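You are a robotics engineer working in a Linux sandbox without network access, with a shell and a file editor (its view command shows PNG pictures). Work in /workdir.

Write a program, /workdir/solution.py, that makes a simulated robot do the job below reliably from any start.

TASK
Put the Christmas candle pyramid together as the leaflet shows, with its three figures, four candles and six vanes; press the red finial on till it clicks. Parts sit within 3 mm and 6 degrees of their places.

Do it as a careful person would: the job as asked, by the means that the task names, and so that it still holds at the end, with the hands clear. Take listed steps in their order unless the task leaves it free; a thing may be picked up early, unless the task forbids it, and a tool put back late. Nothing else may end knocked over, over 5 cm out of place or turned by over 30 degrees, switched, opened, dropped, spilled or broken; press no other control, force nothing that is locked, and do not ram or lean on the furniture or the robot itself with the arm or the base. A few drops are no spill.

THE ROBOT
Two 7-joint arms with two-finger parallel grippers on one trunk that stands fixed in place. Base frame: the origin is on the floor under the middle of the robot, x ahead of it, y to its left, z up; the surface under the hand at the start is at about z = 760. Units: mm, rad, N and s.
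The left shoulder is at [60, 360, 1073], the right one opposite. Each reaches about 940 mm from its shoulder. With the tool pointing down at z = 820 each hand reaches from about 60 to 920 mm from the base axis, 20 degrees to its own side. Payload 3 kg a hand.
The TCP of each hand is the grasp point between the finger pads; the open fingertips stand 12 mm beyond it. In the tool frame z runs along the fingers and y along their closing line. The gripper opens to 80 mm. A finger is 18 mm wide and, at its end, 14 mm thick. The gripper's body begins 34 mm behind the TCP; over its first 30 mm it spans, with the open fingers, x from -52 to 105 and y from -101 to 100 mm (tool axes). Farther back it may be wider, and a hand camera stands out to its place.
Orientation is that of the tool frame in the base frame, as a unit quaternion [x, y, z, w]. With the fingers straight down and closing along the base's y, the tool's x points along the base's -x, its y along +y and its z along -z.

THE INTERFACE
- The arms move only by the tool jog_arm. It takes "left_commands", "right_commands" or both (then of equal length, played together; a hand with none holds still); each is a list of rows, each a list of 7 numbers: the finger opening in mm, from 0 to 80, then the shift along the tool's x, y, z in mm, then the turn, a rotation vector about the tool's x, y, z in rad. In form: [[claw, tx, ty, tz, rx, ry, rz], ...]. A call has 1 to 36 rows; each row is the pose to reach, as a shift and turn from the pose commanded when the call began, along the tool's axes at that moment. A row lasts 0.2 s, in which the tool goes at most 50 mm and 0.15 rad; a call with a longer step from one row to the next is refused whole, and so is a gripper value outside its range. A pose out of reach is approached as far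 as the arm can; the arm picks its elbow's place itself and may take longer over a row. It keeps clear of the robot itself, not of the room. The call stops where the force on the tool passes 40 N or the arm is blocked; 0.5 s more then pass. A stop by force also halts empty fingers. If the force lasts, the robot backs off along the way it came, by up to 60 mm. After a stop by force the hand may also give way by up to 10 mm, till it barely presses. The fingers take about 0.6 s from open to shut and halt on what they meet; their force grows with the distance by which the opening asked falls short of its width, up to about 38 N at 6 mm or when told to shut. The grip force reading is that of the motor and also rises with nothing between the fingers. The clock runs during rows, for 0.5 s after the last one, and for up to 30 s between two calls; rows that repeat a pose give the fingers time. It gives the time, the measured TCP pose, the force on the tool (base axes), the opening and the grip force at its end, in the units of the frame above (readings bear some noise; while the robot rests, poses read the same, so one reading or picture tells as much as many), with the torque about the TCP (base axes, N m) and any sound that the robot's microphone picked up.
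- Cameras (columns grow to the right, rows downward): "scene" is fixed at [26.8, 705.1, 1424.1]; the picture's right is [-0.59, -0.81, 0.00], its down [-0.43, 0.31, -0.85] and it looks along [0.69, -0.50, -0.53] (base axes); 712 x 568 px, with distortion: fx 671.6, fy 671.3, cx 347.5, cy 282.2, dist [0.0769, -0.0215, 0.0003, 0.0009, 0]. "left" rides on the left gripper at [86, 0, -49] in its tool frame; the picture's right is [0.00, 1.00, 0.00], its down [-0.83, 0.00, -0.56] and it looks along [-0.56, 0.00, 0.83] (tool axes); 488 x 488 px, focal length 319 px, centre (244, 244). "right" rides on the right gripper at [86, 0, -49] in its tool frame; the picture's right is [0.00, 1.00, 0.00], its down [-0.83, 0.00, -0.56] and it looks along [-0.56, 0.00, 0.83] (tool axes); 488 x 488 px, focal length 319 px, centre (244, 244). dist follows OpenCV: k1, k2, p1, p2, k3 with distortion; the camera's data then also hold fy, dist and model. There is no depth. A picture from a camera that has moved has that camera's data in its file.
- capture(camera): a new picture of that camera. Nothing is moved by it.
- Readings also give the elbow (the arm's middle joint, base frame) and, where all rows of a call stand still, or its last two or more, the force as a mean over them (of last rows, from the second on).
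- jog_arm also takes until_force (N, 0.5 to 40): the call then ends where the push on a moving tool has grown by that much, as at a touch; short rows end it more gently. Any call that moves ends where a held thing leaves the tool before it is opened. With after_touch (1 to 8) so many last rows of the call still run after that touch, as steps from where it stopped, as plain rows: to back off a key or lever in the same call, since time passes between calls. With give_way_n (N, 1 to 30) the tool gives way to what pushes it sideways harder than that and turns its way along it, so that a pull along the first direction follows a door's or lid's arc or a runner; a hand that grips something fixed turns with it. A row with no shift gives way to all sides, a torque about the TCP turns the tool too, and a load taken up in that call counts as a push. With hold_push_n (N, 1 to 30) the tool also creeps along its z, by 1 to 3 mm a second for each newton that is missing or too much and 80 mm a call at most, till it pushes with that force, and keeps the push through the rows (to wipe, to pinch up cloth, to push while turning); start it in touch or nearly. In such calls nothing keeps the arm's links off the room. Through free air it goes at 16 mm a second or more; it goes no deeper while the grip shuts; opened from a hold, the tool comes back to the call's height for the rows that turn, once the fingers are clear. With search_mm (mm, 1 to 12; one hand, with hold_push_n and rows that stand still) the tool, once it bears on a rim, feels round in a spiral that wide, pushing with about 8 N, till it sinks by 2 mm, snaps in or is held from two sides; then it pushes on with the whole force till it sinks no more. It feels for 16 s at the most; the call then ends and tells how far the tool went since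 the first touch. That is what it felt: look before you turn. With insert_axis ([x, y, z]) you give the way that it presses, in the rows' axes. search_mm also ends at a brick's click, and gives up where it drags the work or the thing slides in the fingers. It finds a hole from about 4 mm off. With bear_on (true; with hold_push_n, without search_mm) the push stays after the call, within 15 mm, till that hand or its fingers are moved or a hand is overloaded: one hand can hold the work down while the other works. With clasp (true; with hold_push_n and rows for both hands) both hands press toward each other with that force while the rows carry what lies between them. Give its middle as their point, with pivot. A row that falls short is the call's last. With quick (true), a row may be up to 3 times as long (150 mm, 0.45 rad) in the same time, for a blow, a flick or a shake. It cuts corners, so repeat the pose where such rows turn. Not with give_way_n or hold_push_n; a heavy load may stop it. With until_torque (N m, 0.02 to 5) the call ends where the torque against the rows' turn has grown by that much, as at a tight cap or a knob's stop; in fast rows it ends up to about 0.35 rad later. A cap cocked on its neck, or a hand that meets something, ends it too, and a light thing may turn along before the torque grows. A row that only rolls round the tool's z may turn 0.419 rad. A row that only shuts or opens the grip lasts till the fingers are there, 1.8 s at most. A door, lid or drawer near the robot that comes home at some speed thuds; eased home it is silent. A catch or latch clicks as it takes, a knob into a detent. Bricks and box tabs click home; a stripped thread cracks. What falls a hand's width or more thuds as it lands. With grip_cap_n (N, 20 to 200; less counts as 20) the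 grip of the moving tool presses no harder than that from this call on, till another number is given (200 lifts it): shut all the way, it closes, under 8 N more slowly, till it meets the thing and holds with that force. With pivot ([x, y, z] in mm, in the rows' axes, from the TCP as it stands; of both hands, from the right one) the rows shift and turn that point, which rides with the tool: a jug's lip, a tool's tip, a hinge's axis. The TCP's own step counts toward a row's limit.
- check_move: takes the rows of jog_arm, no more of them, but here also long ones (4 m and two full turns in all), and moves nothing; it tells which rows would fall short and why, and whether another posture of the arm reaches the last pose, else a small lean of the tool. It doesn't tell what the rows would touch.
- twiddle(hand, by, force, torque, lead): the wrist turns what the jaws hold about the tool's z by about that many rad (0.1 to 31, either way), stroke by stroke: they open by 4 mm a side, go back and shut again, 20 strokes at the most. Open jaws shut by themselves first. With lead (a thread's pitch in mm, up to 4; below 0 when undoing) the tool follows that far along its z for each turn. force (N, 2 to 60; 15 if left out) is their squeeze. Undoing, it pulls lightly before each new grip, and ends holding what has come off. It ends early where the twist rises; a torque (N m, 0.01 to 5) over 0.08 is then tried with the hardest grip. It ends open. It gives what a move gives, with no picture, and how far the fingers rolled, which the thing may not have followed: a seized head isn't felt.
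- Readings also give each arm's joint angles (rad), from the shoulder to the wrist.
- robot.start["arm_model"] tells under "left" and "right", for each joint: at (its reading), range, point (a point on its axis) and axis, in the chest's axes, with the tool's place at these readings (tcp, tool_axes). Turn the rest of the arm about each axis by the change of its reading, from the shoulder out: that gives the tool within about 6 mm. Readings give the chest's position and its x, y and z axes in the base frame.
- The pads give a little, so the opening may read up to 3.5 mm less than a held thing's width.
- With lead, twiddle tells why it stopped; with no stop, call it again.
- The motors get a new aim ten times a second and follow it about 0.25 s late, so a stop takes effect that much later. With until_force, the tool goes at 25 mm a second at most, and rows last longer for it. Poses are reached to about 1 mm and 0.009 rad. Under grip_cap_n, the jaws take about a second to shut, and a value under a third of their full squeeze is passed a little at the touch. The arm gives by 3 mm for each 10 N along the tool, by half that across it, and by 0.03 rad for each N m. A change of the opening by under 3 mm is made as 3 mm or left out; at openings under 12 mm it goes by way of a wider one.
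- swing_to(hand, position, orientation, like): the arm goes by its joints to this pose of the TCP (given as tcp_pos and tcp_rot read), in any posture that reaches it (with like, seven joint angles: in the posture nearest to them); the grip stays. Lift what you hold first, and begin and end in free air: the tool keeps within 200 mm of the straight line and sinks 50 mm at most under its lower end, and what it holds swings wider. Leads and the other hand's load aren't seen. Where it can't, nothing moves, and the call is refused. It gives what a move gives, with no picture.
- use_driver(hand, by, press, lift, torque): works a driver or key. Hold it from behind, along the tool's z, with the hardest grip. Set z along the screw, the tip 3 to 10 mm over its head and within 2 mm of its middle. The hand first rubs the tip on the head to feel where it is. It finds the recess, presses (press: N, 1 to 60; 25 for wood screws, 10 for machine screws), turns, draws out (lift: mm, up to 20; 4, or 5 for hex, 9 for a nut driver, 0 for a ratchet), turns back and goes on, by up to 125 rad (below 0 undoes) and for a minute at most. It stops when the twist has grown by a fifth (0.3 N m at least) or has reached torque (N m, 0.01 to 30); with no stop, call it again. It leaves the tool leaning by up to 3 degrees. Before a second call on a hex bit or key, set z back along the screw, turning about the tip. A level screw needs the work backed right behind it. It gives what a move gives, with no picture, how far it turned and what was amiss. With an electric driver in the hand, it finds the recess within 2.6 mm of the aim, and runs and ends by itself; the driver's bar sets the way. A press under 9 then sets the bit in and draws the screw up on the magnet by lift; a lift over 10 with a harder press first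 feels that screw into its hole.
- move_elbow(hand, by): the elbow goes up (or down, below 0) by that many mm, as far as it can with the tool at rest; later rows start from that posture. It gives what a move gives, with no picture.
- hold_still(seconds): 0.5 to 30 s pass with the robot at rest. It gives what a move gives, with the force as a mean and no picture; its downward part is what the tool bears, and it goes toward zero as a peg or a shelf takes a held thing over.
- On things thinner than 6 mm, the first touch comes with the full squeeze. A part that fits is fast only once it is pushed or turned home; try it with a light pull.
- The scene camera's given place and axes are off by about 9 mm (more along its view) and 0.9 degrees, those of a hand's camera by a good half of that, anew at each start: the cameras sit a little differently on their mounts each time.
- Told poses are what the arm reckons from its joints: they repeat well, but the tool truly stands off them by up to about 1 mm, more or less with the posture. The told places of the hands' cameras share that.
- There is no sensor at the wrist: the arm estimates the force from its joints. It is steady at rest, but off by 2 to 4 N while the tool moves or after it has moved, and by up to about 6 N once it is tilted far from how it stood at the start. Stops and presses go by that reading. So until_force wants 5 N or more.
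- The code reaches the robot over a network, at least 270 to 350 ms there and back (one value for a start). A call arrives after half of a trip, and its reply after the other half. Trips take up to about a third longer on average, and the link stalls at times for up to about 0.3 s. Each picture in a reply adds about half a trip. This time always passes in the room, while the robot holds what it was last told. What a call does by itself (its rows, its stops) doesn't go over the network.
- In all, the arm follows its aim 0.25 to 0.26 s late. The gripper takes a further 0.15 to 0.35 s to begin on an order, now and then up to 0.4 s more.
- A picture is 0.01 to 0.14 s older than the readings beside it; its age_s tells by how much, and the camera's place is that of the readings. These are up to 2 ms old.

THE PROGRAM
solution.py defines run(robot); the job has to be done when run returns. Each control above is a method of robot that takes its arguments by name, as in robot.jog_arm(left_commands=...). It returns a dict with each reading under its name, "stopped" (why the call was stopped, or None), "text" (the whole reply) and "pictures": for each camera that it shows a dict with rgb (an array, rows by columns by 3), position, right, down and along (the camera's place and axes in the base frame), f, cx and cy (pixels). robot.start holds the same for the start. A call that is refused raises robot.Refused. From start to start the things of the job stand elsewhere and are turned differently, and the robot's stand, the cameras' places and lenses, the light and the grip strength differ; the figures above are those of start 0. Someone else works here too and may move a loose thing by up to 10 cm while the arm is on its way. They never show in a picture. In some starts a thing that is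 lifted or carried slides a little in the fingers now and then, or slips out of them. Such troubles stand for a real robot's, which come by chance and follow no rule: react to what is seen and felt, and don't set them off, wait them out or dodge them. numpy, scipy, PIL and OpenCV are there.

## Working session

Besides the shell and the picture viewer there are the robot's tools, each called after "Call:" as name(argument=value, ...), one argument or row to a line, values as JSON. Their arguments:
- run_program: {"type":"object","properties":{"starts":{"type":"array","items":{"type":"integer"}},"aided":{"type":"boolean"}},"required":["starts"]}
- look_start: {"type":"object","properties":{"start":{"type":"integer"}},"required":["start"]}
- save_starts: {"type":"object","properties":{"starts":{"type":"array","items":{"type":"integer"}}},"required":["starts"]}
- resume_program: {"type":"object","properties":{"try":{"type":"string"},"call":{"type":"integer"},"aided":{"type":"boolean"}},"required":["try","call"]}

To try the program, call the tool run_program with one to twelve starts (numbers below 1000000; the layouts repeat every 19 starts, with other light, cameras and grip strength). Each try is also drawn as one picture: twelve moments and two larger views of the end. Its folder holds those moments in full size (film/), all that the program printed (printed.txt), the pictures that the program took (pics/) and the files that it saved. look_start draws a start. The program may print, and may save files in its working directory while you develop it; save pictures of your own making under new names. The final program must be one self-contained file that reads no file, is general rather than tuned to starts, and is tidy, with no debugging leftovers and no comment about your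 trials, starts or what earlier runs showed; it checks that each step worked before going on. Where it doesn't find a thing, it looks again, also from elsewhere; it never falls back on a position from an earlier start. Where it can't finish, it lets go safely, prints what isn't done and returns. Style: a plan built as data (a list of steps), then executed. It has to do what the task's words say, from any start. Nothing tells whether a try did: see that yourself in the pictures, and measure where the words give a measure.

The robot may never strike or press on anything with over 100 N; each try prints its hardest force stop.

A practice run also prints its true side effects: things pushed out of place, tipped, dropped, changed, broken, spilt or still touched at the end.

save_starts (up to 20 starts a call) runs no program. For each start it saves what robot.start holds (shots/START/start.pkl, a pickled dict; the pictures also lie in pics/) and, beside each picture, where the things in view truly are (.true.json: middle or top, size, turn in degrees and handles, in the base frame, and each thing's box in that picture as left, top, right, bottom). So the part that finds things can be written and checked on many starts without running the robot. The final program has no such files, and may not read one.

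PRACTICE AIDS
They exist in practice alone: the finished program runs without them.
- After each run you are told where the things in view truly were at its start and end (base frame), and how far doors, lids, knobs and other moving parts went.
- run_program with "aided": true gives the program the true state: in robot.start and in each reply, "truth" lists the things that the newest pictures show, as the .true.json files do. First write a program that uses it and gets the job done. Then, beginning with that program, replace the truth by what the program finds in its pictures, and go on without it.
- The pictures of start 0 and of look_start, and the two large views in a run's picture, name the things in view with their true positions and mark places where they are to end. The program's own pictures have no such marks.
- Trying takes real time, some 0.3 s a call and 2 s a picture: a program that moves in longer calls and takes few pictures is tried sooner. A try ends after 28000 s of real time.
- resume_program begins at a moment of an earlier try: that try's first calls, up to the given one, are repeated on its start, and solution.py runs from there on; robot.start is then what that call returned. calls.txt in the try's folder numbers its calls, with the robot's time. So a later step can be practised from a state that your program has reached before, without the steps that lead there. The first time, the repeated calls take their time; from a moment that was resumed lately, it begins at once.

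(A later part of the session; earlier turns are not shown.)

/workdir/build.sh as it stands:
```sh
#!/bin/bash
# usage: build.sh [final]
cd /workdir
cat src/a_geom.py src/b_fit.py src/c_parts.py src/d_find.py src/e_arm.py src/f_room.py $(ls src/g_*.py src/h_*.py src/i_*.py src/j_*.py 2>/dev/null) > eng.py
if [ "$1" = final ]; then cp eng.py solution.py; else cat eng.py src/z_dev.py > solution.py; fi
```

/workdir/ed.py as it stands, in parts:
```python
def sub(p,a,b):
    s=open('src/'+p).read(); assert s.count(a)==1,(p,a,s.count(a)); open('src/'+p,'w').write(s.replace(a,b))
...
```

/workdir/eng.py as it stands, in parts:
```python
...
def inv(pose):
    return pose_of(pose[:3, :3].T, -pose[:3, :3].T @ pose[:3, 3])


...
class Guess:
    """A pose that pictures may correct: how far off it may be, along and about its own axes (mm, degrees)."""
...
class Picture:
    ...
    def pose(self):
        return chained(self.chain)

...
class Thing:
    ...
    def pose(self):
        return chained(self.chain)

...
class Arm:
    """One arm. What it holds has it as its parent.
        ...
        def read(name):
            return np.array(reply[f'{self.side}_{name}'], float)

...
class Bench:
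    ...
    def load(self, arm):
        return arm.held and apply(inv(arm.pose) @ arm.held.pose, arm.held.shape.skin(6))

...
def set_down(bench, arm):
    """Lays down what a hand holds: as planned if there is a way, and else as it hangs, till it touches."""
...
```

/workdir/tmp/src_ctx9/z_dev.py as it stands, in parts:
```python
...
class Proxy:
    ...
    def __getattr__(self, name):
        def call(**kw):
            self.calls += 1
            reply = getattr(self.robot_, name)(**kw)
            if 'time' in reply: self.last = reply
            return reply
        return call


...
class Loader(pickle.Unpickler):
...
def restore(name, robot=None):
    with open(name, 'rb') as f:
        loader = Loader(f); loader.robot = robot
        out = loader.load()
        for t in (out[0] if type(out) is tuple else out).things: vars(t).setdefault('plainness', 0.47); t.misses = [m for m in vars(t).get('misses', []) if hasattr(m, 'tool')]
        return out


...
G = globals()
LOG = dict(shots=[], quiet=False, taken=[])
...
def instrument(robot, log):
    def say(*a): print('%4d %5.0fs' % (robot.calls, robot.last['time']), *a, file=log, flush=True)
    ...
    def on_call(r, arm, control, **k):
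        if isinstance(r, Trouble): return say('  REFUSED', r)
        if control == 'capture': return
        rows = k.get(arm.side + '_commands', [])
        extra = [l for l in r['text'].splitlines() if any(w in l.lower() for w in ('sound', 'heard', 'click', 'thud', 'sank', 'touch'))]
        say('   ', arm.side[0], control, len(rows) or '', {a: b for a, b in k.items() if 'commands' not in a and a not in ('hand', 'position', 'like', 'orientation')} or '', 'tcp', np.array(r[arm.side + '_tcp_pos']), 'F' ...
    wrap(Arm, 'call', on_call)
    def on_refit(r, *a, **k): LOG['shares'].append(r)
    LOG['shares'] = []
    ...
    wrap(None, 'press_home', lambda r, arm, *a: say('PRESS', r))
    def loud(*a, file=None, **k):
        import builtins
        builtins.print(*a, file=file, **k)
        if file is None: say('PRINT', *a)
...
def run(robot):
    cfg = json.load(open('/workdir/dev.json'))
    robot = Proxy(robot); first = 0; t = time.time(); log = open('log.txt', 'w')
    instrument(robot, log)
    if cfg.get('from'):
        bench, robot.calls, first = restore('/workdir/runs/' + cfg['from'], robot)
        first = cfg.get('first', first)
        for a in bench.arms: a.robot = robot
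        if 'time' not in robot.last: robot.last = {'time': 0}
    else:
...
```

```bash
cd /workdir && for s in 69 71 73 74 77 80; do grep -B6 'PRESS' runs/027_start$s/log.txt | grep jog_arm | tail -5 | cut -c1-170; echo; done 2>&1 | head -40
python - <<'E'
import sys; sys.path.insert(0,'.')
from ed import *
sub('z_dev.py',"cfg = json.load(open('/workdir/dev.json'))","cfg = CFG")
sub('z_dev.py',"""        rows = k.get(arm.side + '_commands', [])
""","""        rows = k.get(arm.side + '_commands', [])
        if control == 'swing_to':
            q = np.array(r[arm.side + '_joint angles']); d = np.abs(q - arm.joints).max(); late = r['time'] - LOG['t'] - 1.15 - 1.32 * d
            return say('   ', arm.side[0], 'swing', 'L' if arm.held else '', 'tcp', np.array(r[arm.side + '_tcp_pos']), 'q', q, 'd %.1f err %.2f late %.1f' % (d, np.abs(q - k['like']).max(), late), 'w', r[arm.side + '_grip_width'], 'STOP ' + str(r['stopped']) if r['stopped'] else '', r['text'].partition('heard')[2][:60])
""")
sub('z_dev.py',"""            self.calls += 1
            reply = getattr(self.robot_, name)(**kw)
            if 'time' in reply: self.last = reply
""","""            self.calls += 1
            LOG['t'] = self.last['time'] + time.process_time() - LOG.get('cpu', 0)
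            try: reply = getattr(self.robot_, name)(**kw)
            finally: LOG['cpu'] = time.process_time()
            if 'time' in reply: self.last = reply
""")
sub('z_dev.py',"""    def loud(""","""    push = G['push_till_click']; skips = [1] * (CFG.get('cone', 0) and round(robot.start['left_tcp_pos'][0] * 10) % 3 == 0)
    G['push_till_click'] = lambda arm: (skips.pop(), say('FORCED CONE'), False)[2] if skips else push(arm)
    def loud(""")
s=open('build.sh').read().replace('cat eng.py src/z_dev.py > solution.py','(cat eng.py src/z_dev.py; echo "CFG = $(cat dev.json)") > solution.py'); open('build.sh','w').write(s)
E
echo '{"cone":1}' > dev.json; ./build.sh; tail -2 solution.py; export OMP_NUM_THREADS=1 OPENBLAS_NUM_THREADS=1;  (timeout 150 python p2.py 027_start80 023_start62 027_start74 -s finial spruce bear > tmp/oa.txt 2>&1 & timeout 150 python p2.py 023_start63 027_start76 -s > tmp/ob.txt 2>&1; wait); cat tmp/oa.txt tmp/ob.txt | cut -c1-250
cat > tmp/w9.py <<'E'
import sys; sys.path.insert(0,'.')
from devlib import *
import solution as S
for s in (76,78):
    bench,_=restore(f'runs/027_start{s}/last.pkl'); L,R=bench.arms
    def swing(arm,joints,pose):
        print('  swing',arm.side,pose[:3,3],joints); arm.joints=joints; arm.chain=[Guess(pose@inv(arm.bias.pose)),arm.bias]
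    Arm.swing=swing; Arm.go=lambda arm,*legs,**k: print('  go',[l[0][:3,3] for l in legs],k)
    S.ways_down=lambda *a: iter(())
    t=time.time(); print(s,R.pose[:3,3],R.pose[:3,2]); set_down(bench,R); print(time.time()-t)
E
timeout 100 python tmp/w9.py
```

```text
 807  1450s     l jog_arm 4 {'until_force': 10} tcp [ 771.4   69.6 1001.5] F [-0.6 -0.6 -1.3] w 17.6 
 810  1454s     l jog_arm 10 {'until_force': 7} tcp [771.7  69.6 990. ] F [-0.2  0.3  3. ] w 17.6 
 813  1458s     l jog_arm 9 {'until_force': 30} tcp [772.4  69.1 989. ] F [-1.5  0.2 12.8] w 17.6  heard: snap
 814  1460s     l jog_arm 4  tcp [771.9  68.8 989.1] F [-0.9 -0.2  1.6] w 17.6 

 760  1520s     l jog_arm 4 {'until_force': 10} tcp [ 768.9  120.2 1003.1] F [-0.5  0.  -0.1] w 18.0 
 763  1525s     l jog_arm 10 {'until_force': 7} tcp [769.4 120.3 991.7] F [-0.3  0.2  5.6] w 18.0 
 766  1529s     l jog_arm 9 {'until_force': 30} tcp [769.6 119.7 990.1] F [-0.5 -0.5 15.6] w 18.0  heard: snap
 767  1531s     l jog_arm 4  tcp [769.1 119.7 990.2] F [-0.2  0.8  4.4] w 18.0 

 729  1328s     l jog_arm 10 {'until_force': 7} tcp [768.4  21.6 990.4] F [-0.1  1.5  4.6] w 18.0 
 732  1332s     l jog_arm 10 {'until_force': 30} tcp [769.4  20.8 989.6] F [ 0.5  1.4 14.1] w 18.0 
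 733  1334s     l jog_arm 7 {'until_force': 30} tcp [770.2  20.6 987.3] F [ 0.5  1.6 20.3] w 18.0  heard: snap
 734  1336s     l jog_arm 5  tcp [770.   21.5 987.4] F [0.5 2.7 2.3] w 18.0 

 780  1375s     l jog_arm 10 {'until_force': 7} tcp [768.1 120.5 990.2] F [1.3 0.8 4.4] w 17.8 
 783  1379s     l jog_arm 9 {'until_force': 30} tcp [769.1 120.1 989.2] F [ 0.9  0.7 14.2] w 17.6 
 784  1381s     l jog_arm 6 {'until_force': 30} tcp [769.4 119.4 987.2] F [ 1.2 -1.2 22.3] w 17.8  heard: snap
 785  1383s     l jog_arm 5  tcp [768.3 119.2 987.2] F [ 1.  -0.4  3.7] w 17.8 

 756  1325s     l jog_arm 10 {'until_force': 7} tcp [768.5 -28.2 989.1] F [-0.8 -2.2  3.6] w 17.9 
 759  1329s     l jog_arm 9 {'until_force': 30} tcp [769.  -28.9 988.4] F [-0.1 -3.1 13.2] w 17.9 
 760  1331s     l jog_arm 7 {'until_force': 30} tcp [769.9 -29.  986.8] F [-0.6 -1.9 18.4] w 17.9  heard: snap
 761  1333s     l jog_arm 5  tcp [769.6 -28.9 986.9] F [-2.1 -0.5  0.3] w 17.9 

 721  1379s     l jog_arm 10 {'until_force': 7} tcp [768.5  20.2 990.3] F [-0.1  2.3  1.9] w 17.6 
 724  1383s     l jog_arm 10 {'until_force': 30} tcp [768.9  19.8 989.6] F [-0.4  1.5 12.2] w 17.6 
 725  1385s     l jog_arm 7 {'until_force': 30} tcp [769.3  19.3 987.7] F [-0.2  2.  17.8] w 17.6  heard: snap
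 726  1387s     l jog_arm 5  tcp [768.6  19.6 987.9] F [-0.5  2.8 -0.2] w 17.6 

        print('calls', robot.calls, 'sim', robot.last['time'], 'real %.0f' % (time.time() - t), 'cpu %.0f' % time.process_time(), 'MB', resource.getrusage(0).ru_maxrss // 1024)
CFG = {"cone":1}
start 027_start80 by 20
bear       5s (586,153 t0) l[w12 o28 at [-2  0 26] lean 1 az 151] SETDOWN FAIL there is no way to put a bear on the turntable [587.19 152.72 760.19] yaw 105.8 tilt 0.8
finial     5s (887,-178 t52) r[w20 o36 at [ 5  7 23] lean 27 az 167] ROUGH skew 0 DOWN (640,-160 t0) (640,-160 t0) r[w19 o35 at [-1  0 25] lean 10 az 272] -> az0 lean 10/209 o16
start 023_start62 by 120
bear       4s (568,331 t1) l[w12 o28 at [-2  0 26] lean 1 az 217] SETDOWN FAIL there is no way to put a bear on the turntable [568.89 332.45 760.24] yaw -139.9 tilt 1.0
finial     4s (735,-207 t90) r[w37 o53 at [ 6  3 17] lean 3 az 2] ROUGH skew 0 => l[w19 o35 at [-4  0 24] lean 73 az 114] -> az0 lean 29/145 o16
start 027_start74 by 119
bear       4s (598,305 t1) l[w12 o28 at [-2  0 26] lean 1 az 146] SETDOWN FAIL there is no way to put a bear on the turntable [599.55 305.15 760.23] yaw 140.5 tilt 1.0
finial     7s (898,-269 t91) r[w27 o43 at [-5  6  9] lean 41 az 193] ROUGH skew 0 DOWN (587,12 t90) (600,0 t90) l[w19 o35 at [-5  0 -2] lean 3 az 45] => r[w19 o35 at [-2  0 25] lean 67 az 256] -> az0 lean 20/214 o16
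start 023_start63 by 20
bear       1s (748,346 t0) l[w33 o49 at [ 1  0 27] lean 1 az 208] DOWN (599,139 t0) (600,139 t0) r[w33 o49 at [ 1 -2 27] lean 30 az 270] -> az179 lean 30/179 o16
candle     9s (847,323 t1) l[w14 o30 at [ 3  0 36] lean 59 az 141] => r[w14 o30 at [ 7  0 61] lean 85 az 257] -> az314 lean 69/264 o16
vane       3s (719,-475 t74) r[w18 o34 at [ 2 -7 24] lean 45 az 274] => l[w2 o18 at [58  3 13] lean 90 az 130] -> az89 lean 60/179 o15
vane       3s (860,-433 t25) r[w12 o28 at [-8  0 19] lean 20 az 113] ROUGH skew 0 => l[w2 o18 at [61 -2 11] lean 70 az 114] -> az149 lean 104/123 o15
finial    13s (894,-295 t87) r[w19 o35 at [8 8 6] lean 35 az 155] ROUGH skew 0 DOWN (587,-87 t90) (600,-100 t90) r[w19 o35 at [-5  0 -2] lean 2 az 225] => l[w19 o35 at [-1  0 25] lean 50 az 140] -> az0 lean 9/149 o16
start 027_start76 by 120
bear       1s (791,491 t1) l[w12 o28 at [-3  0 26] lean 10 az 175] DOWN (599,60 t0) (600,60 t0) r[w33 o49 at [ 1 -3 26] lean 50 az 270] -> az179 lean 49/179 o16
candle     5s (848,424 t1) l[w14 o30 at [ 3  0 36] lean 60 az 153] => r[w14 o30 at [ 9  0 66] lean 93 az 263] -> az314 lean 80/257 o16
vane       1s (813,-52 t2) r[w18 o34 at [ 2 -7 24] lean 30 az 272] => l[w2 o18 at [58  3 13] lean 60 az 120] -> az29 lean 59/119 o15
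vane       7s (880,-277 t75) r[w2 o32 at [ 69 -10  10] lean 26 az 191] ROUGH skew 39 => l[w12 o28 at [ 5  0 15] lean 91 az 122] -> az89 lean 0/256 o15
vane       5s (793,-372 t62) r[w2 o24 at [ 30 -14   9] lean 25 az 251] ROUGH skew 36 => l[w2 o18 at [60  2 13] lean 86 az 116] -> az149 lean 69/190 o15
finial     4s (861,-334 t90) r[w19 o35 at [-5  0 -2] lean 16 az 202] => l[w19 o35 at [ 0  0 25] lean 48 az 98] -> az0 lean 0/37 o16
76 [ 640.52 -179.76  880.14] [-0.25  0.43 -0.86]
  swing right [635.46 -64.93 879.35] [ 0.09  0.54  0.34  1.92  0.49  0.65 -1.2 ]
  swing right [603.46  36.19 890.  ] [ 0.26  0.53  0.38  1.99  0.57  0.3  -0.75]
  go [array([603.46,  36.19, 765.  ])] {'until_force': 6}
  go [array([603.46,  36.19, 890.  ])] {'opening': 26.4}
0.19242262840270996
78 [849.31 -48.18 864.81] [ 0.3   0.72 -0.63]
  swing right [814.16 -60.64 866.52] [ 0.36  0.95 -0.07  1.26  1.    0.73  1.38]
  swing right [774.6  -79.17 871.06] [ 0.37  0.82 -0.07  1.44  0.76  0.73  1.11]
  swing right [ 731.18 -102.26  876.85] [ 0.39  0.69 -0.08  1.62  0.53  0.73  0.84]
  swing right [ 684.85 -128.73  883.4 ] [ 0.4   0.56 -0.08  1.8   0.29  0.73  0.57]
  swing right [ 636.54 -157.34  890.  ] [ 0.42  0.42 -0.09  1.99  0.05  0.73  0.3 ]
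  go [array([ 636.54, -157.34,  765.  ])] {'until_force': 6}
  go [array([ 636.54, -157.34,  890.  ])] {'opening': 26.3}
0.14531660079956055
```

Call:
run_program(
  starts=[81,82,83,84,85,86,87,89,91,94,95,97],
)

```text
start 81: the program ran to its end; ended at 1564 s after 840 calls; force stops 0; side effects: none; picture: runs/034_start81/film.png
truly, at the start (base frame, mm): pyramid base middle [770.0, 120.0, 776.0], turned -90.0 degrees; pyramid turntable middle [700.0, 350.0, 785.0], turned -90.0 degrees; pyramid spindle middle [848.0, 513.0, 874.0], turned -90.0 degrees; little bear middle [568.0, 331.0, 776.0], turned -140.0 degrees; little spruce middle [598.0, 393.0, 793.0], turned -169.0 degrees; little spruce middle [707.0, 526.0, 803.0], turned 47.0 degrees; turned pillar middle [848.0, 557.0, 849.0], turned -90.0 degrees; turned pillar middle [848.0, 469.0, 849.0], turned -90.0 degrees; cross beam middle [633.0, -350.0, 776.0], turned 69.0 degrees; pyramid candle middle [848.0, 425.0, 807.0], turned -90.0 degrees; pyramid candle middle [848.0, 381.0, 807.0], turned -90.0 degrees; pyramid candle middle [848.0, 337.0, 807.0], turned -90.0 degrees; pyramid candle middle [848.0, 293.0, 807.0], turned -90.0 degrees; rotor hub middle [691.0, -110.0, 783.0], turned 62.0 degrees; rotor vane middle [583.0, -132.0, 772.0], turned 79.0 degrees; rotor vane middle [835.0, -67.0, 780.0], turned 99.0 degrees
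truly, at the end (base frame, mm): pyramid base middle [770.0, 120.0, 776.0], turned -90.0 degrees; pyramid turntable middle [770.0, 120.0, 797.0], turned -89.0 degrees; pyramid spindle middle [770.0, 120.0, 870.0], turned -145.0 degrees; little bear middle [730.0, 119.0, 802.0], turned -92.0 degrees; little spruce middle [791.0, 86.0, 819.0], turned -154.0 degrees; little spruce middle [789.0, 155.0, 819.0], turned -109.0 degrees; turned pillar middle [770.0, 198.0, 843.0], turned -150.0 degrees; turned pillar middle [770.0, 42.0, 843.0], turned -128.0 degrees; cross beam middle [770.0, 119.0, 914.0], turned 90.0 degrees; pyramid candle middle [836.0, 54.0, 817.0], turned -145.0 degrees; pyramid candle middle [704.0, 54.0, 817.0], turned -84.0 degrees; pyramid candle middle [704.0, 186.0, 817.0], turned -115.0 degrees; pyramid candle middle [836.0, 186.0, 817.0], turned -134.0 degrees; rotor hub middle [770.0, 120.0, 951.0], turned 92.0 degrees; rotor vane middle [773.0, 53.0, 958.0], turned -87.0 degrees; rotor vane middle [768.0, 187.0, 957.0], turned 92.0 degrees
put a spruce on the turntable: the spruce is not where it was
put a vane on the hub: the vane is not where it was
put a finial on the spindle: the finial is not where it was
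ALL STEPS DONE
calls 840 sim 1564.0 real 2522 cpu 275 MB 369

start 82: the program ran to its end; ended at 1445 s after 827 calls; force stops 0; side effects: none; picture: runs/034_start82/film.png
truly, at the start (base frame, mm): pyramid base middle [770.0, 20.0, 776.0], turned -90.0 degrees; pyramid turntable middle [700.0, 250.0, 785.0], turned -90.0 degrees; pyramid spindle middle [848.0, 413.0, 874.0], turned -90.0 degrees; little bear middle [749.0, 348.0, 786.0], turned 102.0 degrees; little spruce middle [568.0, 233.0, 793.0], turned -107.0 degrees; little spruce middle [553.0, 334.0, 771.0], turned -121.0 degrees; turned pillar middle [848.0, 457.0, 849.0], turned -90.0 degrees; turned pillar middle [848.0, 369.0, 849.0], turned -90.0 degrees; cross beam middle [610.0, -355.0, 776.0], turned -73.0 degrees; pyramid candle middle [848.0, 325.0, 807.0], turned -90.0 degrees; pyramid candle middle [848.0, 281.0, 807.0], turned -90.0 degrees; pyramid candle middle [848.0, 237.0, 807.0], turned -90.0 degrees; pyramid candle middle [848.0, 193.0, 807.0], turned -90.0 degrees; rotor hub middle [606.0, -157.0, 783.0], turned -176.0 degrees; rotor vane middle [797.0, -157.0, 789.0], turned 1.0 degrees; rotor vane middle [798.0, -208.0, 789.0], turned 1.0 degrees
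truly, at the end (base frame, mm): pyramid base middle [770.0, 20.0, 776.0], turned -90.0 degrees; pyramid turntable middle [770.0, 20.0, 797.0], turned -90.0 degrees; pyramid spindle middle [770.0, 20.0, 870.0], turned -123.0 degrees; little bear middle [730.0, 19.0, 802.0], turned -92.0 degrees; little spruce middle [790.0, -14.0, 819.0], turned -160.0 degrees; little spruce middle [790.0, 55.0, 819.0], turned -9.0 degrees; turned pillar middle [770.0, 98.0, 843.0], turned -119.0 degrees; turned pillar middle [770.0, -58.0, 843.0], turned -140.0 degrees; cross beam middle [770.0, 20.0, 914.0], turned 90.0 degrees; pyramid candle middle [704.0, -46.0, 817.0], turned -69.0 degrees; pyramid candle middle [704.0, 86.0, 817.0], turned -94.0 degrees; pyramid candle middle [836.0, 86.0, 817.0], turned -133.0 degrees; rotor hub middle [770.0, 21.0, 951.0], turned -29.0 degrees; rotor vane middle [829.0, -12.0, 957.0], turned -29.0 degrees; rotor vane middle [712.0, -14.0, 957.0], turned -149.0 degrees; rotor vane middle [828.0, 55.0, 957.0], turned 31.0 degrees
ALL STEPS DONE
calls 827 sim 1445.0 real 2328 cpu 221 MB 367

start 83: the program ran to its end; ended at 1499 s after 833 calls; force stops 0; side effects: none; picture: runs/034_start83/film.png
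truly, at the start (base frame, mm): pyramid base middle [770.0, 120.0, 776.0], turned -90.0 degrees; pyramid turntable middle [700.0, 350.0, 785.0], turned -90.0 degrees; pyramid spindle middle [848.0, 513.0, 874.0], turned -90.0 degrees; little bear middle [566.0, 276.0, 776.0], turned -65.0 degrees; little spruce middle [806.0, 419.0, 803.0], turned 131.0 degrees; little spruce middle [744.0, 532.0, 803.0], turned 159.0 degrees; turned pillar middle [848.0, 557.0, 849.0], turned -90.0 degrees; turned pillar middle [848.0, 469.0, 849.0], turned -90.0 degrees; cross beam middle [645.0, -240.0, 776.0], turned -90.0 degrees; pyramid candle middle [848.0, 425.0, 807.0], turned -90.0 degrees; pyramid candle middle [848.0, 381.0, 807.0], turned -90.0 degrees; pyramid candle middle [848.0, 337.0, 807.0], turned -90.0 degrees; pyramid candle middle [848.0, 293.0, 807.0], turned -90.0 degrees; rotor hub middle [593.0, -72.0, 780.0], turned -59.0 degrees; rotor vane middle [809.0, -58.0, 789.0], turned 0.0 degrees; rotor vane middle [708.0, -151.0, 780.0], turned -116.0 degrees
truly, at the end (base frame, mm): pyramid base middle [770.0, 120.0, 776.0], turned -90.0 degrees; pyramid turntable middle [770.0, 120.0, 797.0], turned -92.0 degrees; pyramid spindle middle [770.0, 120.0, 870.0], turned -146.0 degrees; little bear middle [730.0, 119.0, 802.0], turned -92.0 degrees; little spruce middle [792.0, 154.0, 819.0], turned 39.0 degrees; little spruce middle [790.0, 85.0, 819.0], turned -101.0 degrees; turned pillar middle [770.0, 198.0, 843.0], turned -140.0 degrees; turned pillar middle [770.0, 42.0, 843.0], turned -144.0 degrees; cross beam middle [770.0, 120.0, 914.0], turned -90.0 degrees; pyramid candle middle [836.0, 54.0, 817.0], turned -163.0 degrees; pyramid candle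 middle [704.0, 54.0, 817.0], turned -84.0 degrees; pyramid candle middle [704.0, 186.0, 817.0], turned -105.0 degrees; pyramid candle middle [836.0, 186.0, 817.0], turned -131.0 degrees; rotor hub middle [771.0, 120.0, 951.0], turned -31.0 degrees; rotor vane middle [828.0, 85.0, 957.0], turned -31.0 degrees; rotor vane middle [772.0, 187.0, 957.0], turned 89.0 degrees
ALL STEPS DONE
calls 833 sim 1498.8 real 2380 cpu 228 MB 367

start 84: the program ran to its end; ended at 1707 s after 872 calls; force stops 0; side effects: none; picture: runs/034_start84/film.png
truly, at the start (base frame, mm): pyramid base middle [770.0, 120.0, 776.0], turned -90.0 degrees; pyramid turntable middle [700.0, 350.0, 785.0], turned -90.0 degrees; pyramid spindle middle [848.0, 513.0, 874.0], turned -90.0 degrees; little bear middle [570.0, 264.0, 776.0], turned -7.0 degrees; little spruce middle [569.0, 452.0, 793.0], turned -83.0 degrees; little spruce middle [597.0, 332.0, 793.0], turned -104.0 degrees; turned pillar middle [848.0, 557.0, 849.0], turned -90.0 degrees; turned pillar middle [848.0, 469.0, 849.0], turned -90.0 degrees; cross beam middle [634.0, -297.0, 776.0], turned 115.0 degrees; pyramid candle middle [848.0, 425.0, 807.0], turned -90.0 degrees; pyramid candle middle [848.0, 381.0, 807.0], turned -90.0 degrees; pyramid candle middle [848.0, 337.0, 807.0], turned -90.0 degrees; pyramid candle middle [848.0, 293.0, 807.0], turned -90.0 degrees; rotor hub middle [671.0, -79.0, 783.0], turned -88.0 degrees; rotor vane middle [804.0, -57.0, 789.0], turned 2.0 degrees; rotor vane middle [806.0, -108.0, 789.0], turned 2.0 degrees
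truly, at the end (base frame, mm): pyramid base middle [770.0, 120.0, 776.0], turned -90.0 degrees; pyramid turntable middle [771.0, 120.0, 797.0], turned -90.0 degrees; pyramid spindle middle [770.0, 120.0, 870.0], turned -123.0 degrees; little bear middle [731.0, 119.0, 802.0], turned -90.0 degrees; little spruce middle [791.0, 154.0, 819.0], turned 26.0 degrees; little spruce middle [791.0, 86.0, 819.0], turned -103.0 degrees; turned pillar middle [770.0, 198.0, 843.0], turned -150.0 degrees; turned pillar middle [770.0, 42.0, 843.0], turned -150.0 degrees; cross beam middle [770.0, 120.0, 914.0], turned -90.0 degrees; pyramid candle middle [836.0, 54.0, 817.0], turned -150.0 degrees; pyramid candle middle [704.0, 54.0, 817.0], turned -86.0 degrees; pyramid candle middle [704.0, 186.0, 817.0], turned -112.0 degrees; pyramid candle middle [836.0, 186.0, 817.0], turned -132.0 degrees; rotor hub middle [771.0, 120.0, 951.0], turned 31.0 degrees; rotor vane middle [828.0, 154.0, 957.0], turned 31.0 degrees; rotor vane middle [712.0, 152.0, 957.0], turned 151.0 degrees
put a vane on the hub: there is no way to put a vane on the hub
put a vane on the hub: the vane is not where it was
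put a vane on the hub: the fingers stopped 6 mm short and 35 mm wide at the vane
ALL STEPS DONE
calls 872 sim 1707.1 real 2715 cpu 363 MB 392

start 85: the program ran to its end; ended at 1546 s after 835 calls; force stops 0; side effects: none; picture: runs/034_start85/film.png
truly, at the start (base frame, mm): pyramid base middle [770.0, -30.0, 776.0], turned -90.0 degrees; pyramid turntable middle [700.0, 200.0, 785.0], turned -90.0 degrees; pyramid spindle middle [848.0, 363.0, 874.0], turned -90.0 degrees; little bear middle [737.0, 389.0, 786.0], turned -125.0 degrees; little spruce middle [710.0, 313.0, 803.0], turned -47.0 degrees; little spruce middle [812.0, 275.0, 803.0], turned -103.0 degrees; turned pillar middle [848.0, 407.0, 849.0], turned -90.0 degrees; turned pillar middle [848.0, 319.0, 849.0], turned -90.0 degrees; cross beam middle [622.0, -452.0, 776.0], turned -93.0 degrees; pyramid candle middle [848.0, 275.0, 807.0], turned -90.0 degrees; pyramid candle middle [848.0, 231.0, 807.0], turned -90.0 degrees; pyramid candle middle [848.0, 187.0, 807.0], turned -90.0 degrees; pyramid candle middle [848.0, 143.0, 807.0], turned -90.0 degrees; rotor hub middle [598.0, -218.0, 780.0], turned -159.0 degrees; rotor vane middle [809.0, -208.0, 789.0], turned 0.0 degrees; rotor vane middle [809.0, -259.0, 789.0], turned 0.0 degrees
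truly, at the end (base frame, mm): pyramid base middle [770.0, -30.0, 776.0], turned -90.0 degrees; pyramid turntable middle [770.0, -30.0, 797.0], turned -91.0 degrees; pyramid spindle middle [770.0, -30.0, 870.0], turned -125.0 degrees; little spruce middle [790.0, -65.0, 819.0], turned -158.0 degrees; little spruce middle [791.0, 4.0, 819.0], turned 92.0 degrees; turned pillar middle [770.0, 48.0, 843.0], turned -112.0 degrees; turned pillar middle [770.0, -108.0, 843.0], turned -134.0 degrees; cross beam middle [770.0, -30.0, 914.0], turned -90.0 degrees; pyramid candle middle [704.0, 36.0, 817.0], turned -131.0 degrees; pyramid candle middle [836.0, -96.0, 817.0], turned 170.0 degrees; pyramid candle middle [836.0, 36.0, 817.0], turned -131.0 degrees; rotor hub middle [771.0, -30.0, 951.0], turned -148.0 degrees; rotor vane middle [714.0, -65.0, 957.0], turned -148.0 degrees; rotor vane middle [830.0, -61.0, 957.0], turned -27.0 degrees; rotor vane middle [774.0, -97.0, 957.0], turned -88.0 degrees; rotor vane middle [711.0, 1.0, 957.0], turned 153.0 degrees
put a vane on the hub: the vane is not where it was
ALL STEPS DONE
calls 835 sim 1546.1 real 2478 cpu 236 MB 365

start 86: the program ran to its end; ended at 253 s after 115 calls; force stops 0; side effects: none; picture: runs/034_start86/film.png
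truly, at the start (base frame, mm): pyramid base middle [770.0, 20.0, 776.0], turned -90.0 degrees; pyramid turntable middle [700.0, 250.0, 785.0], turned -90.0 degrees; pyramid spindle middle [848.0, 413.0, 874.0], turned -90.0 degrees; little bear middle [707.0, 343.0, 786.0], turned 164.0 degrees; little spruce middle [717.0, 410.0, 803.0], turned -134.0 degrees; little spruce middle [793.0, 327.0, 803.0], turned -105.0 degrees; turned pillar middle [848.0, 457.0, 849.0], turned -90.0 degrees; turned pillar middle [848.0, 369.0, 849.0], turned -90.0 degrees; cross beam middle [650.0, -364.0, 776.0], turned -91.0 degrees; pyramid candle middle [848.0, 325.0, 807.0], turned -90.0 degrees; pyramid candle middle [848.0, 281.0, 807.0], turned -90.0 degrees; pyramid candle middle [848.0, 237.0, 807.0], turned -90.0 degrees; pyramid candle middle [848.0, 193.0, 807.0], turned -90.0 degrees; rotor hub middle [683.0, -199.0, 783.0], turned -91.0 degrees; rotor vane middle [817.0, -184.0, 789.0], turned -1.0 degrees; rotor vane middle [577.0, -204.0, 772.0], turned 95.0 degrees
truly, at the end (base frame, mm): pyramid base middle [681.0, -7.0, 776.0], turned -76.0 degrees; pyramid turntable middle [771.0, 19.0, 794.0], turned 26.0 degrees; pyramid spindle middle [848.0, 413.0, 874.0], turned -90.0 degrees; little bear middle [707.0, 343.0, 786.0], turned 164.0 degrees; little spruce middle [717.0, 410.0, 803.0], turned -134.0 degrees; little spruce middle [793.0, 327.0, 803.0], turned -105.0 degrees; turned pillar middle [848.0, 457.0, 849.0], turned -90.0 degrees; turned pillar middle [848.0, 369.0, 849.0], turned -90.0 degrees; pyramid candle middle [848.0, 325.0, 807.0], turned -90.0 degrees; pyramid candle middle [848.0, 281.0, 807.0], turned -90.0 degrees; pyramid candle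 middle [848.0, 237.0, 807.0], turned -90.0 degrees; pyramid candle middle [848.0, 193.0, 807.0], turned -90.0 degrees; rotor vane middle [817.0, -184.0, 789.0], turned -1.0 degrees; rotor vane middle [854.0, -259.0, 780.0], turned 8.0 degrees; rotor vane middle [842.0, -436.0, 780.0], turned 29.0 degrees; leaflet middle [1018.0, 23.0, 893.0], turned -92.0 degrees
put a turntable on the base: the left hand was stopped: stopped in row 10 (left hand): the force on the tool changed by as much as was asked; the commanded pose now lies on the row's line, as far along as the tool got
put a turntable on the base: there is no way to put a turntable on the base
put a spindle on the base: the left hand was stopped: stopped in row 5 (left hand): the force on the tool changed by as much as was asked (hand on the other arm); the commanded pose now lies on the row's line, as far along as the tool got
put a spindle on the base: the left hand was stopped: stopped in row 5 (left hand): the force on the tool changed by as much as was asked (hand on the other arm); the commanded pose now lies on the row's line, as far along as the tool got
put a spindle on the base: the left hand was stopped: stopped in row 5 (left hand): the force on the tool changed by as much as was asked (hand on the other arm); the commanded pose now lies on the row's line, as far along as the tool got
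put a spindle on the base: the left hand was stopped: stopped in row 6 (left hand): the force on the tool changed by as much as was asked (hand on the other arm); the commanded pose now lies on the row's line, as far along as the tool got
put a spindle on the base: the left hand was stopped: stopped in row 5 (left hand): the force on the tool changed by as much as was asked (hand on the other arm); the commanded pose now lies on the row's line, as far along as the tool got
put a spindle on the base: the left hand was stopped: stopped in row 5 (left hand): the force on the tool changed by as much as was asked (hand on the other arm); the commanded pose now lies on the row's line, as far along as the tool got
put a spindle on the base: the left hand was stopped: stopped in row 5 (left hand): the force on the tool changed by as much as was asked (hand on the other arm); the commanded pose now lies on the row's line, as far along as the tool got
put a spindle on the base: the left hand was stopped: stopped in row 5 (left hand): the force on the tool changed by as much as was asked (hand on the other arm); the commanded pose now lies on the row's line, as far along as the tool got
put a spindle on the base: the right hand was stopped: None
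FAILED at step 1 Trouble('it could not put a spindle on the base')
calls 115 sim 252.5 real 640 cpu 84 MB 366

start 87: the program ran to its end; ended at 1168 s after 614 calls; force stops 0; side effects: none; picture: runs/034_start87/film.png
truly, at the start (base frame, mm): pyramid base middle [770.0, 20.0, 776.0], turned -90.0 degrees; pyramid turntable middle [700.0, 250.0, 785.0], turned -90.0 degrees; pyramid spindle middle [848.0, 413.0, 874.0], turned -90.0 degrees; little bear middle [716.0, 373.0, 786.0], turned 30.0 degrees; little spruce middle [790.0, 424.0, 803.0], turned 74.0 degrees; little spruce middle [601.0, 150.0, 793.0], turned 79.0 degrees; turned pillar middle [848.0, 457.0, 849.0], turned -90.0 degrees; turned pillar middle [848.0, 369.0, 849.0], turned -90.0 degrees; cross beam middle [655.0, -434.0, 776.0], turned -121.0 degrees; pyramid candle middle [848.0, 325.0, 807.0], turned -90.0 degrees; pyramid candle middle [848.0, 281.0, 807.0], turned -90.0 degrees; pyramid candle middle [848.0, 237.0, 807.0], turned -90.0 degrees; pyramid candle middle [848.0, 193.0, 807.0], turned -90.0 degrees; rotor hub middle [680.0, -274.0, 783.0], turned 77.0 degrees; rotor vane middle [587.0, -64.0, 772.0], turned -129.0 degrees; rotor vane middle [826.0, -160.0, 783.0], turned -55.0 degrees
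truly, at the end (base frame, mm): pyramid base middle [770.0, 20.0, 776.0], turned -90.0 degrees; pyramid turntable middle [770.0, 20.0, 797.0], turned -99.0 degrees; pyramid spindle middle [770.0, 20.0, 870.0], turned -117.0 degrees; little bear middle [731.0, 25.0, 802.0], turned -93.0 degrees; little spruce middle [796.0, 51.0, 819.0], turned -62.0 degrees; little spruce middle [784.0, -17.0, 819.0], turned -4.0 degrees; turned pillar middle [770.0, 98.0, 843.0], turned -121.0 degrees; turned pillar middle [770.0, -58.0, 843.0], turned -142.0 degrees; cross beam middle [769.0, 20.0, 914.0], turned -90.0 degrees; pyramid candle middle [836.0, -46.0, 817.0], turned -151.0 degrees; pyramid candle middle [704.0, 86.0, 817.0], turned -104.0 degrees; pyramid candle middle [836.0, 86.0, 817.0], turned -126.0 degrees; rotor hub middle [689.0, 22.0, 811.0], turned -158.0 degrees; rotor vane middle [587.0, -64.0, 772.0], turned -129.0 degrees; rotor vane middle [826.0, -160.0, 783.0], turned -55.0 degrees; rotor vane middle [795.0, -263.0, 788.0], turned 5.0 degrees
put a hub on the spindle: the hub is not where it was
put a hub on the spindle: a hub was not found
put a hub on the spindle: a hub was not found
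FAILED at step 13 Trouble('it could not put a hub on the spindle')
calls 614 sim 1168.3 real 1744 cpu 187 MB 366

start 89: the program ran to its end; ended at 1612 s after 885 calls; force stops 0; side effects: none; picture: runs/034_start89/film.png
truly, at the start (base frame, mm): pyramid base middle [770.0, 20.0, 776.0], turned -90.0 degrees; pyramid turntable middle [700.0, 250.0, 785.0], turned -90.0 degrees; pyramid spindle middle [848.0, 413.0, 874.0], turned -90.0 degrees; little bear middle [785.0, 395.0, 786.0], turned 81.0 degrees; little spruce middle [592.0, 272.0, 793.0], turned -82.0 degrees; little spruce middle [672.0, 420.0, 803.0], turned -165.0 degrees; turned pillar middle [848.0, 457.0, 849.0], turned -90.0 degrees; turned pillar middle [848.0, 369.0, 849.0], turned -90.0 degrees; cross beam middle [643.0, -440.0, 776.0], turned -138.0 degrees; pyramid candle middle [848.0, 325.0, 807.0], turned -90.0 degrees; pyramid candle middle [848.0, 281.0, 807.0], turned -90.0 degrees; pyramid candle middle [848.0, 237.0, 807.0], turned -90.0 degrees; pyramid candle middle [848.0, 193.0, 807.0], turned -90.0 degrees; rotor hub middle [594.0, -21.0, 773.0], turned -6.0 degrees; rotor vane middle [644.0, -201.0, 780.0], turned 31.0 degrees; rotor vane middle [783.0, -182.0, 780.0], turned -113.0 degrees
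truly, at the end (base frame, mm): pyramid base middle [770.0, 20.0, 776.0], turned -90.0 degrees; pyramid turntable middle [769.0, 21.0, 797.0], turned -88.0 degrees; pyramid spindle middle [770.0, 20.0, 870.0], turned -146.0 degrees; little bear middle [729.0, 18.0, 802.0], turned -89.0 degrees; little spruce middle [788.0, 56.0, 819.0], turned 44.0 degrees; little spruce middle [791.0, -13.0, 819.0], turned 86.0 degrees; turned pillar middle [770.0, 98.0, 843.0], turned -124.0 degrees; turned pillar middle [770.0, -58.0, 843.0], turned -137.0 degrees; cross beam middle [770.0, 20.0, 914.0], turned -90.0 degrees; pyramid candle middle [836.0, -46.0, 817.0], turned -143.0 degrees; pyramid candle middle [704.0, -46.0, 817.0], turned -70.0 degrees; pyramid candle middle [704.0, 86.0, 817.0], turned -99.0 degrees; pyramid candle middle [836.0, 85.0, 817.0], turned -124.0 degrees; rotor hub middle [770.0, 20.0, 951.0], turned 28.0 degrees; rotor vane middle [827.0, -15.0, 957.0], turned -32.0 degrees; rotor vane middle [713.0, 56.0, 957.0], turned 149.0 degrees
put a bear on the turntable: the bear is not where it was
put a vane on the hub: there is no way to put a vane on the hub
put a vane on the hub: the vane is not where it was
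ALL STEPS DONE
calls 885 sim 1611.9 real 2475 cpu 268 MB 367

start 91: the program ran to its end; ended at 1492 s after 834 calls; force stops 0; side effects: none; picture: runs/034_start91/film.png
truly, at the start (base frame, mm): pyramid base middle [770.0, 120.0, 776.0], turned -90.0 degrees; pyramid turntable middle [700.0, 350.0, 785.0], turned -90.0 degrees; pyramid spindle middle [848.0, 513.0, 874.0], turned -90.0 degrees; little bear middle [800.0, 422.0, 786.0], turned 73.0 degrees; little spruce middle [738.0, 464.0, 803.0], turned 67.0 degrees; little spruce middle [573.0, 403.0, 793.0], turned 47.0 degrees; turned pillar middle [848.0, 557.0, 849.0], turned -90.0 degrees; turned pillar middle [848.0, 469.0, 849.0], turned -90.0 degrees; cross beam middle [612.0, -222.0, 775.0], turned -110.0 degrees; pyramid candle middle [848.0, 425.0, 807.0], turned -90.0 degrees; pyramid candle middle [848.0, 381.0, 807.0], turned -90.0 degrees; pyramid candle middle [848.0, 337.0, 807.0], turned -90.0 degrees; pyramid candle middle [848.0, 293.0, 807.0], turned -90.0 degrees; rotor hub middle [674.0, -68.0, 783.0], turned -89.0 degrees; rotor vane middle [716.0, -178.0, 780.0], turned -118.0 degrees; rotor vane middle [809.0, -100.0, 789.0], turned 1.0 degrees
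truly, at the end (base frame, mm): pyramid base middle [770.0, 120.0, 776.0], turned -90.0 degrees; pyramid turntable middle [770.0, 120.0, 797.0], turned -90.0 degrees; pyramid spindle middle [770.0, 120.0, 870.0], turned -146.0 degrees; little bear middle [730.0, 119.0, 802.0], turned -88.0 degrees; little spruce middle [790.0, 154.0, 819.0], turned -85.0 degrees; little spruce middle [791.0, 86.0, 819.0], turned 40.0 degrees; turned pillar middle [770.0, 198.0, 843.0], turned -137.0 degrees; turned pillar middle [770.0, 42.0, 843.0], turned -131.0 degrees; cross beam middle [770.0, 120.0, 914.0], turned -90.0 degrees; pyramid candle middle [836.0, 54.0, 817.0], turned -162.0 degrees; pyramid candle middle [704.0, 54.0, 817.0], turned -75.0 degrees; pyramid candle middle [704.0, 186.0, 817.0], turned -113.0 degrees; pyramid candle middle [836.0, 186.0, 817.0], turned -131.0 degrees; rotor hub middle [770.0, 120.0, 951.0], turned -30.0 degrees; rotor vane middle [770.0, 187.0, 957.0], turned 90.0 degrees; rotor vane middle [771.0, 53.0, 957.0], turned -89.0 degrees
put a vane on the hub: there is no way to put a vane on the hub
put a vane on the hub: the vane lies otherwise than planned for
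ALL STEPS DONE
calls 834 sim 1491.6 real 2409 cpu 214 MB 366

start 94: the program ran to its end; ended at 1374 s after 772 calls; force stops 0; side effects: none; picture: runs/034_start94/film.png
truly, at the start (base frame, mm): pyramid base middle [770.0, 20.0, 776.0], turned -90.0 degrees; pyramid turntable middle [709.0, 237.0, 785.0], turned -90.0 degrees; pyramid spindle middle [857.0, 401.0, 874.0], turned -90.0 degrees; little bear middle [783.0, 349.0, 786.0], turned -49.0 degrees; little spruce middle [792.0, 402.0, 803.0], turned 135.0 degrees; little spruce middle [557.0, 318.0, 771.0], turned -126.0 degrees; turned pillar middle [857.0, 445.0, 849.0], turned -90.0 degrees; turned pillar middle [857.0, 357.0, 849.0], turned -90.0 degrees; cross beam middle [658.0, -333.0, 776.0], turned -179.0 degrees; pyramid candle middle [857.0, 313.0, 807.0], turned -90.0 degrees; pyramid candle middle [857.0, 269.0, 807.0], turned -90.0 degrees; pyramid candle middle [857.0, 225.0, 807.0], turned -90.0 degrees; pyramid candle middle [858.0, 181.0, 807.0], turned -90.0 degrees; rotor hub middle [630.0, -173.0, 783.0], turned 114.0 degrees; rotor vane middle [809.0, -158.0, 789.0], turned 0.0 degrees; rotor vane middle [809.0, -209.0, 789.0], turned 0.0 degrees
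truly, at the end (base frame, mm): pyramid base middle [770.0, 20.0, 776.0], turned -90.0 degrees; pyramid turntable middle [770.0, 20.0, 797.0], turned -90.0 degrees; pyramid spindle middle [770.0, 20.0, 870.0], turned -124.0 degrees; little bear middle [730.0, 19.0, 802.0], turned -90.0 degrees; little spruce middle [790.0, -14.0, 819.0], turned -72.0 degrees; little spruce middle [790.0, 55.0, 819.0], turned -6.0 degrees; turned pillar middle [770.0, 98.0, 843.0], turned -130.0 degrees; turned pillar middle [770.0, -58.0, 843.0], turned -142.0 degrees; cross beam middle [770.0, 20.0, 914.0], turned -90.0 degrees; pyramid candle middle [836.0, -46.0, 817.0], turned -151.0 degrees; pyramid candle middle [704.0, -46.0, 817.0], turned -80.0 degrees; pyramid candle middle [836.0, 86.0, 817.0], turned -123.0 degrees; rotor hub middle [770.0, 20.0, 951.0], turned 28.0 degrees; rotor vane middle [773.0, 87.0, 957.0], turned 88.0 degrees; rotor vane middle [829.0, 51.0, 957.0], turned 28.0 degrees; rotor vane middle [711.0, -12.0, 957.0], turned -152.0 degrees
ALL STEPS DONE
calls 772 sim 1373.8 real 2257 cpu 201 MB 364

start 95: the program ran to its end; ended at 976 s after 461 calls; force stops 0; side effects: none; picture: runs/034_start95/film.png
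truly, at the start (base frame, mm): pyramid base middle [770.0, 120.0, 776.0], turned -90.0 degrees; pyramid turntable middle [700.0, 350.0, 785.0], turned -90.0 degrees; pyramid spindle middle [848.0, 513.0, 874.0], turned -90.0 degrees; little bear middle [791.0, 492.0, 786.0], turned -11.0 degrees; little spruce middle [571.0, 406.0, 793.0], turned -41.0 degrees; little spruce middle [711.0, 443.0, 803.0], turned -23.0 degrees; turned pillar middle [848.0, 557.0, 849.0], turned -90.0 degrees; turned pillar middle [848.0, 469.0, 849.0], turned -90.0 degrees; cross beam middle [636.0, -262.0, 776.0], turned 107.0 degrees; pyramid candle middle [848.0, 425.0, 807.0], turned -90.0 degrees; pyramid candle middle [848.0, 381.0, 807.0], turned -90.0 degrees; pyramid candle middle [848.0, 337.0, 807.0], turned -90.0 degrees; pyramid candle middle [848.0, 293.0, 807.0], turned -90.0 degrees; rotor hub middle [630.0, -90.0, 783.0], turned -82.0 degrees; rotor vane middle [814.0, -53.0, 789.0], turned -2.0 degrees; rotor vane middle [813.0, -104.0, 789.0], turned -2.0 degrees
truly, at the end (base frame, mm): pyramid base middle [770.0, 120.0, 776.0], turned -90.0 degrees; pyramid turntable middle [770.0, 119.0, 797.0], turned -92.0 degrees; pyramid spindle middle [770.0, 120.0, 870.0], turned -134.0 degrees; little bear middle [644.0, 54.0, 775.0], turned -3.0 degrees; little spruce middle [790.0, 84.0, 819.0], turned -58.0 degrees; little spruce middle [791.0, 152.0, 819.0], turned 152.0 degrees; turned pillar middle [848.0, 557.0, 849.0], turned -90.0 degrees; turned pillar middle [848.0, 469.0, 849.0], turned -90.0 degrees; cross beam middle [636.0, -262.0, 776.0], turned 107.0 degrees; pyramid candle middle [848.0, 425.0, 807.0], turned -90.0 degrees; pyramid candle middle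 [848.0, 381.0, 807.0], turned -90.0 degrees; pyramid candle middle [848.0, 337.0, 807.0], turned -90.0 degrees; pyramid candle middle [848.0, 293.0, 807.0], turned -90.0 degrees; rotor vane middle [814.0, -53.0, 789.0], turned -2.0 degrees; rotor vane middle [813.0, -104.0, 789.0], turned -2.0 degrees; rotor vane middle [811.0, -155.0, 789.0], turned -2.0 degrees
put a bear on the turntable: the bear is not where it was
put a bear on the turntable: the bear cannot be picked up as it seems to lie
put a bear on the turntable: the bear is not where it was
put a bear on the turntable: the bear is not where it was
put a bear on the turntable: the bear cannot be picked up as it seems to lie
put a bear on the turntable: the bear cannot be picked up as it seems to lie
put a bear on the turntable: the bear cannot be picked up as it seems to lie
put a bear on the turntable: the bear cannot be picked up as it seems to lie
put a bear on the turntable: the bear cannot be picked up as it seems to lie
FAILED at step 5 Trouble('it could not put a bear on the turntable')
calls 461 sim 975.8 real 1531 cpu 237 MB 359

start 97: the program ran to its end; ended at 1765 s after 949 calls; force stops 0; side effects: none; picture: runs/034_start97/film.png
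truly, at the start (base frame, mm): pyramid base middle [770.0, 120.0, 776.0], turned -90.0 degrees; pyramid turntable middle [700.0, 350.0, 785.0], turned -90.0 degrees; pyramid spindle middle [848.0, 513.0, 874.0], turned -90.0 degrees; little bear middle [600.0, 351.0, 776.0], turned 56.0 degrees; little spruce middle [660.0, 540.0, 803.0], turned -90.0 degrees; little spruce middle [758.0, 533.0, 803.0], turned 12.0 degrees; turned pillar middle [848.0, 557.0, 849.0], turned -90.0 degrees; turned pillar middle [848.0, 469.0, 849.0], turned -90.0 degrees; cross beam middle [645.0, -240.0, 776.0], turned -90.0 degrees; pyramid candle middle [848.0, 425.0, 807.0], turned -90.0 degrees; pyramid candle middle [848.0, 381.0, 807.0], turned -90.0 degrees; pyramid candle middle [848.0, 337.0, 807.0], turned -90.0 degrees; pyramid candle middle [848.0, 293.0, 807.0], turned -90.0 degrees; rotor hub middle [675.0, -75.0, 783.0], turned -90.0 degrees; rotor vane middle [844.0, -48.0, 779.0], turned 39.0 degrees; rotor vane middle [585.0, 58.0, 772.0], turned 86.0 degrees
truly, at the end (base frame, mm): pyramid base middle [770.0, 120.0, 776.0], turned -90.0 degrees; pyramid turntable middle [772.0, 120.0, 797.0], turned -90.0 degrees; pyramid spindle middle [777.0, 119.0, 870.0], turned -146.0 degrees; little bear middle [732.0, 119.0, 804.0], turned -90.0 degrees; little spruce middle [793.0, 85.0, 819.0], turned -61.0 degrees; little spruce middle [792.0, 154.0, 819.0], turned -113.0 degrees; turned pillar middle [775.0, 197.0, 843.0], turned -147.0 degrees; turned pillar middle [775.0, 41.0, 844.0], turned -132.0 degrees; cross beam middle [780.0, 119.0, 914.0], turned -90.0 degrees; pyramid candle middle [836.0, 54.0, 817.0], turned -156.0 degrees; pyramid candle middle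 [704.0, 54.0, 817.0], turned -79.0 degrees; rotor hub middle [783.0, 117.0, 951.0], turned -81.0 degrees; rotor vane middle [773.0, 184.0, 959.0], turned 99.0 degrees; rotor vane middle [794.0, 51.0, 955.0], turned -81.0 degrees; rotor vane middle [835.0, 160.0, 954.0], turned 39.0 degrees; rotor vane middle [731.0, 75.0, 960.0], turned -141.0 degrees
put a vane on the hub: the vane lies otherwise than planned for
put a vane on the hub: the vane is not where it was
put a vane on the hub: the vane is not where it was
put a finial on the spindle: the finial is not where it was
put a finial on the spindle: the finial cannot be picked up as it seems to lie
put a finial on the spindle: the finial cannot be picked up as it seems to lie
put a finial on the spindle: the finial cannot be picked up as it seems to lie
put a finial on the spindle: the finial cannot be picked up as it seems to lie
put a finial on the spindle: the finial cannot be picked up as it seems to lie
put a finial on the spindle: the finial cannot be picked up as it seems to lie
put a finial on the spindle: the finial cannot be picked up as it seems to lie
put a finial on the spindle: the finial cannot be picked up as it seems to lie
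FAILED at step 15 Trouble('it could not put a finial on the spindle')
calls 949 sim 1764.1 real 2760 cpu 328 MB 372
```

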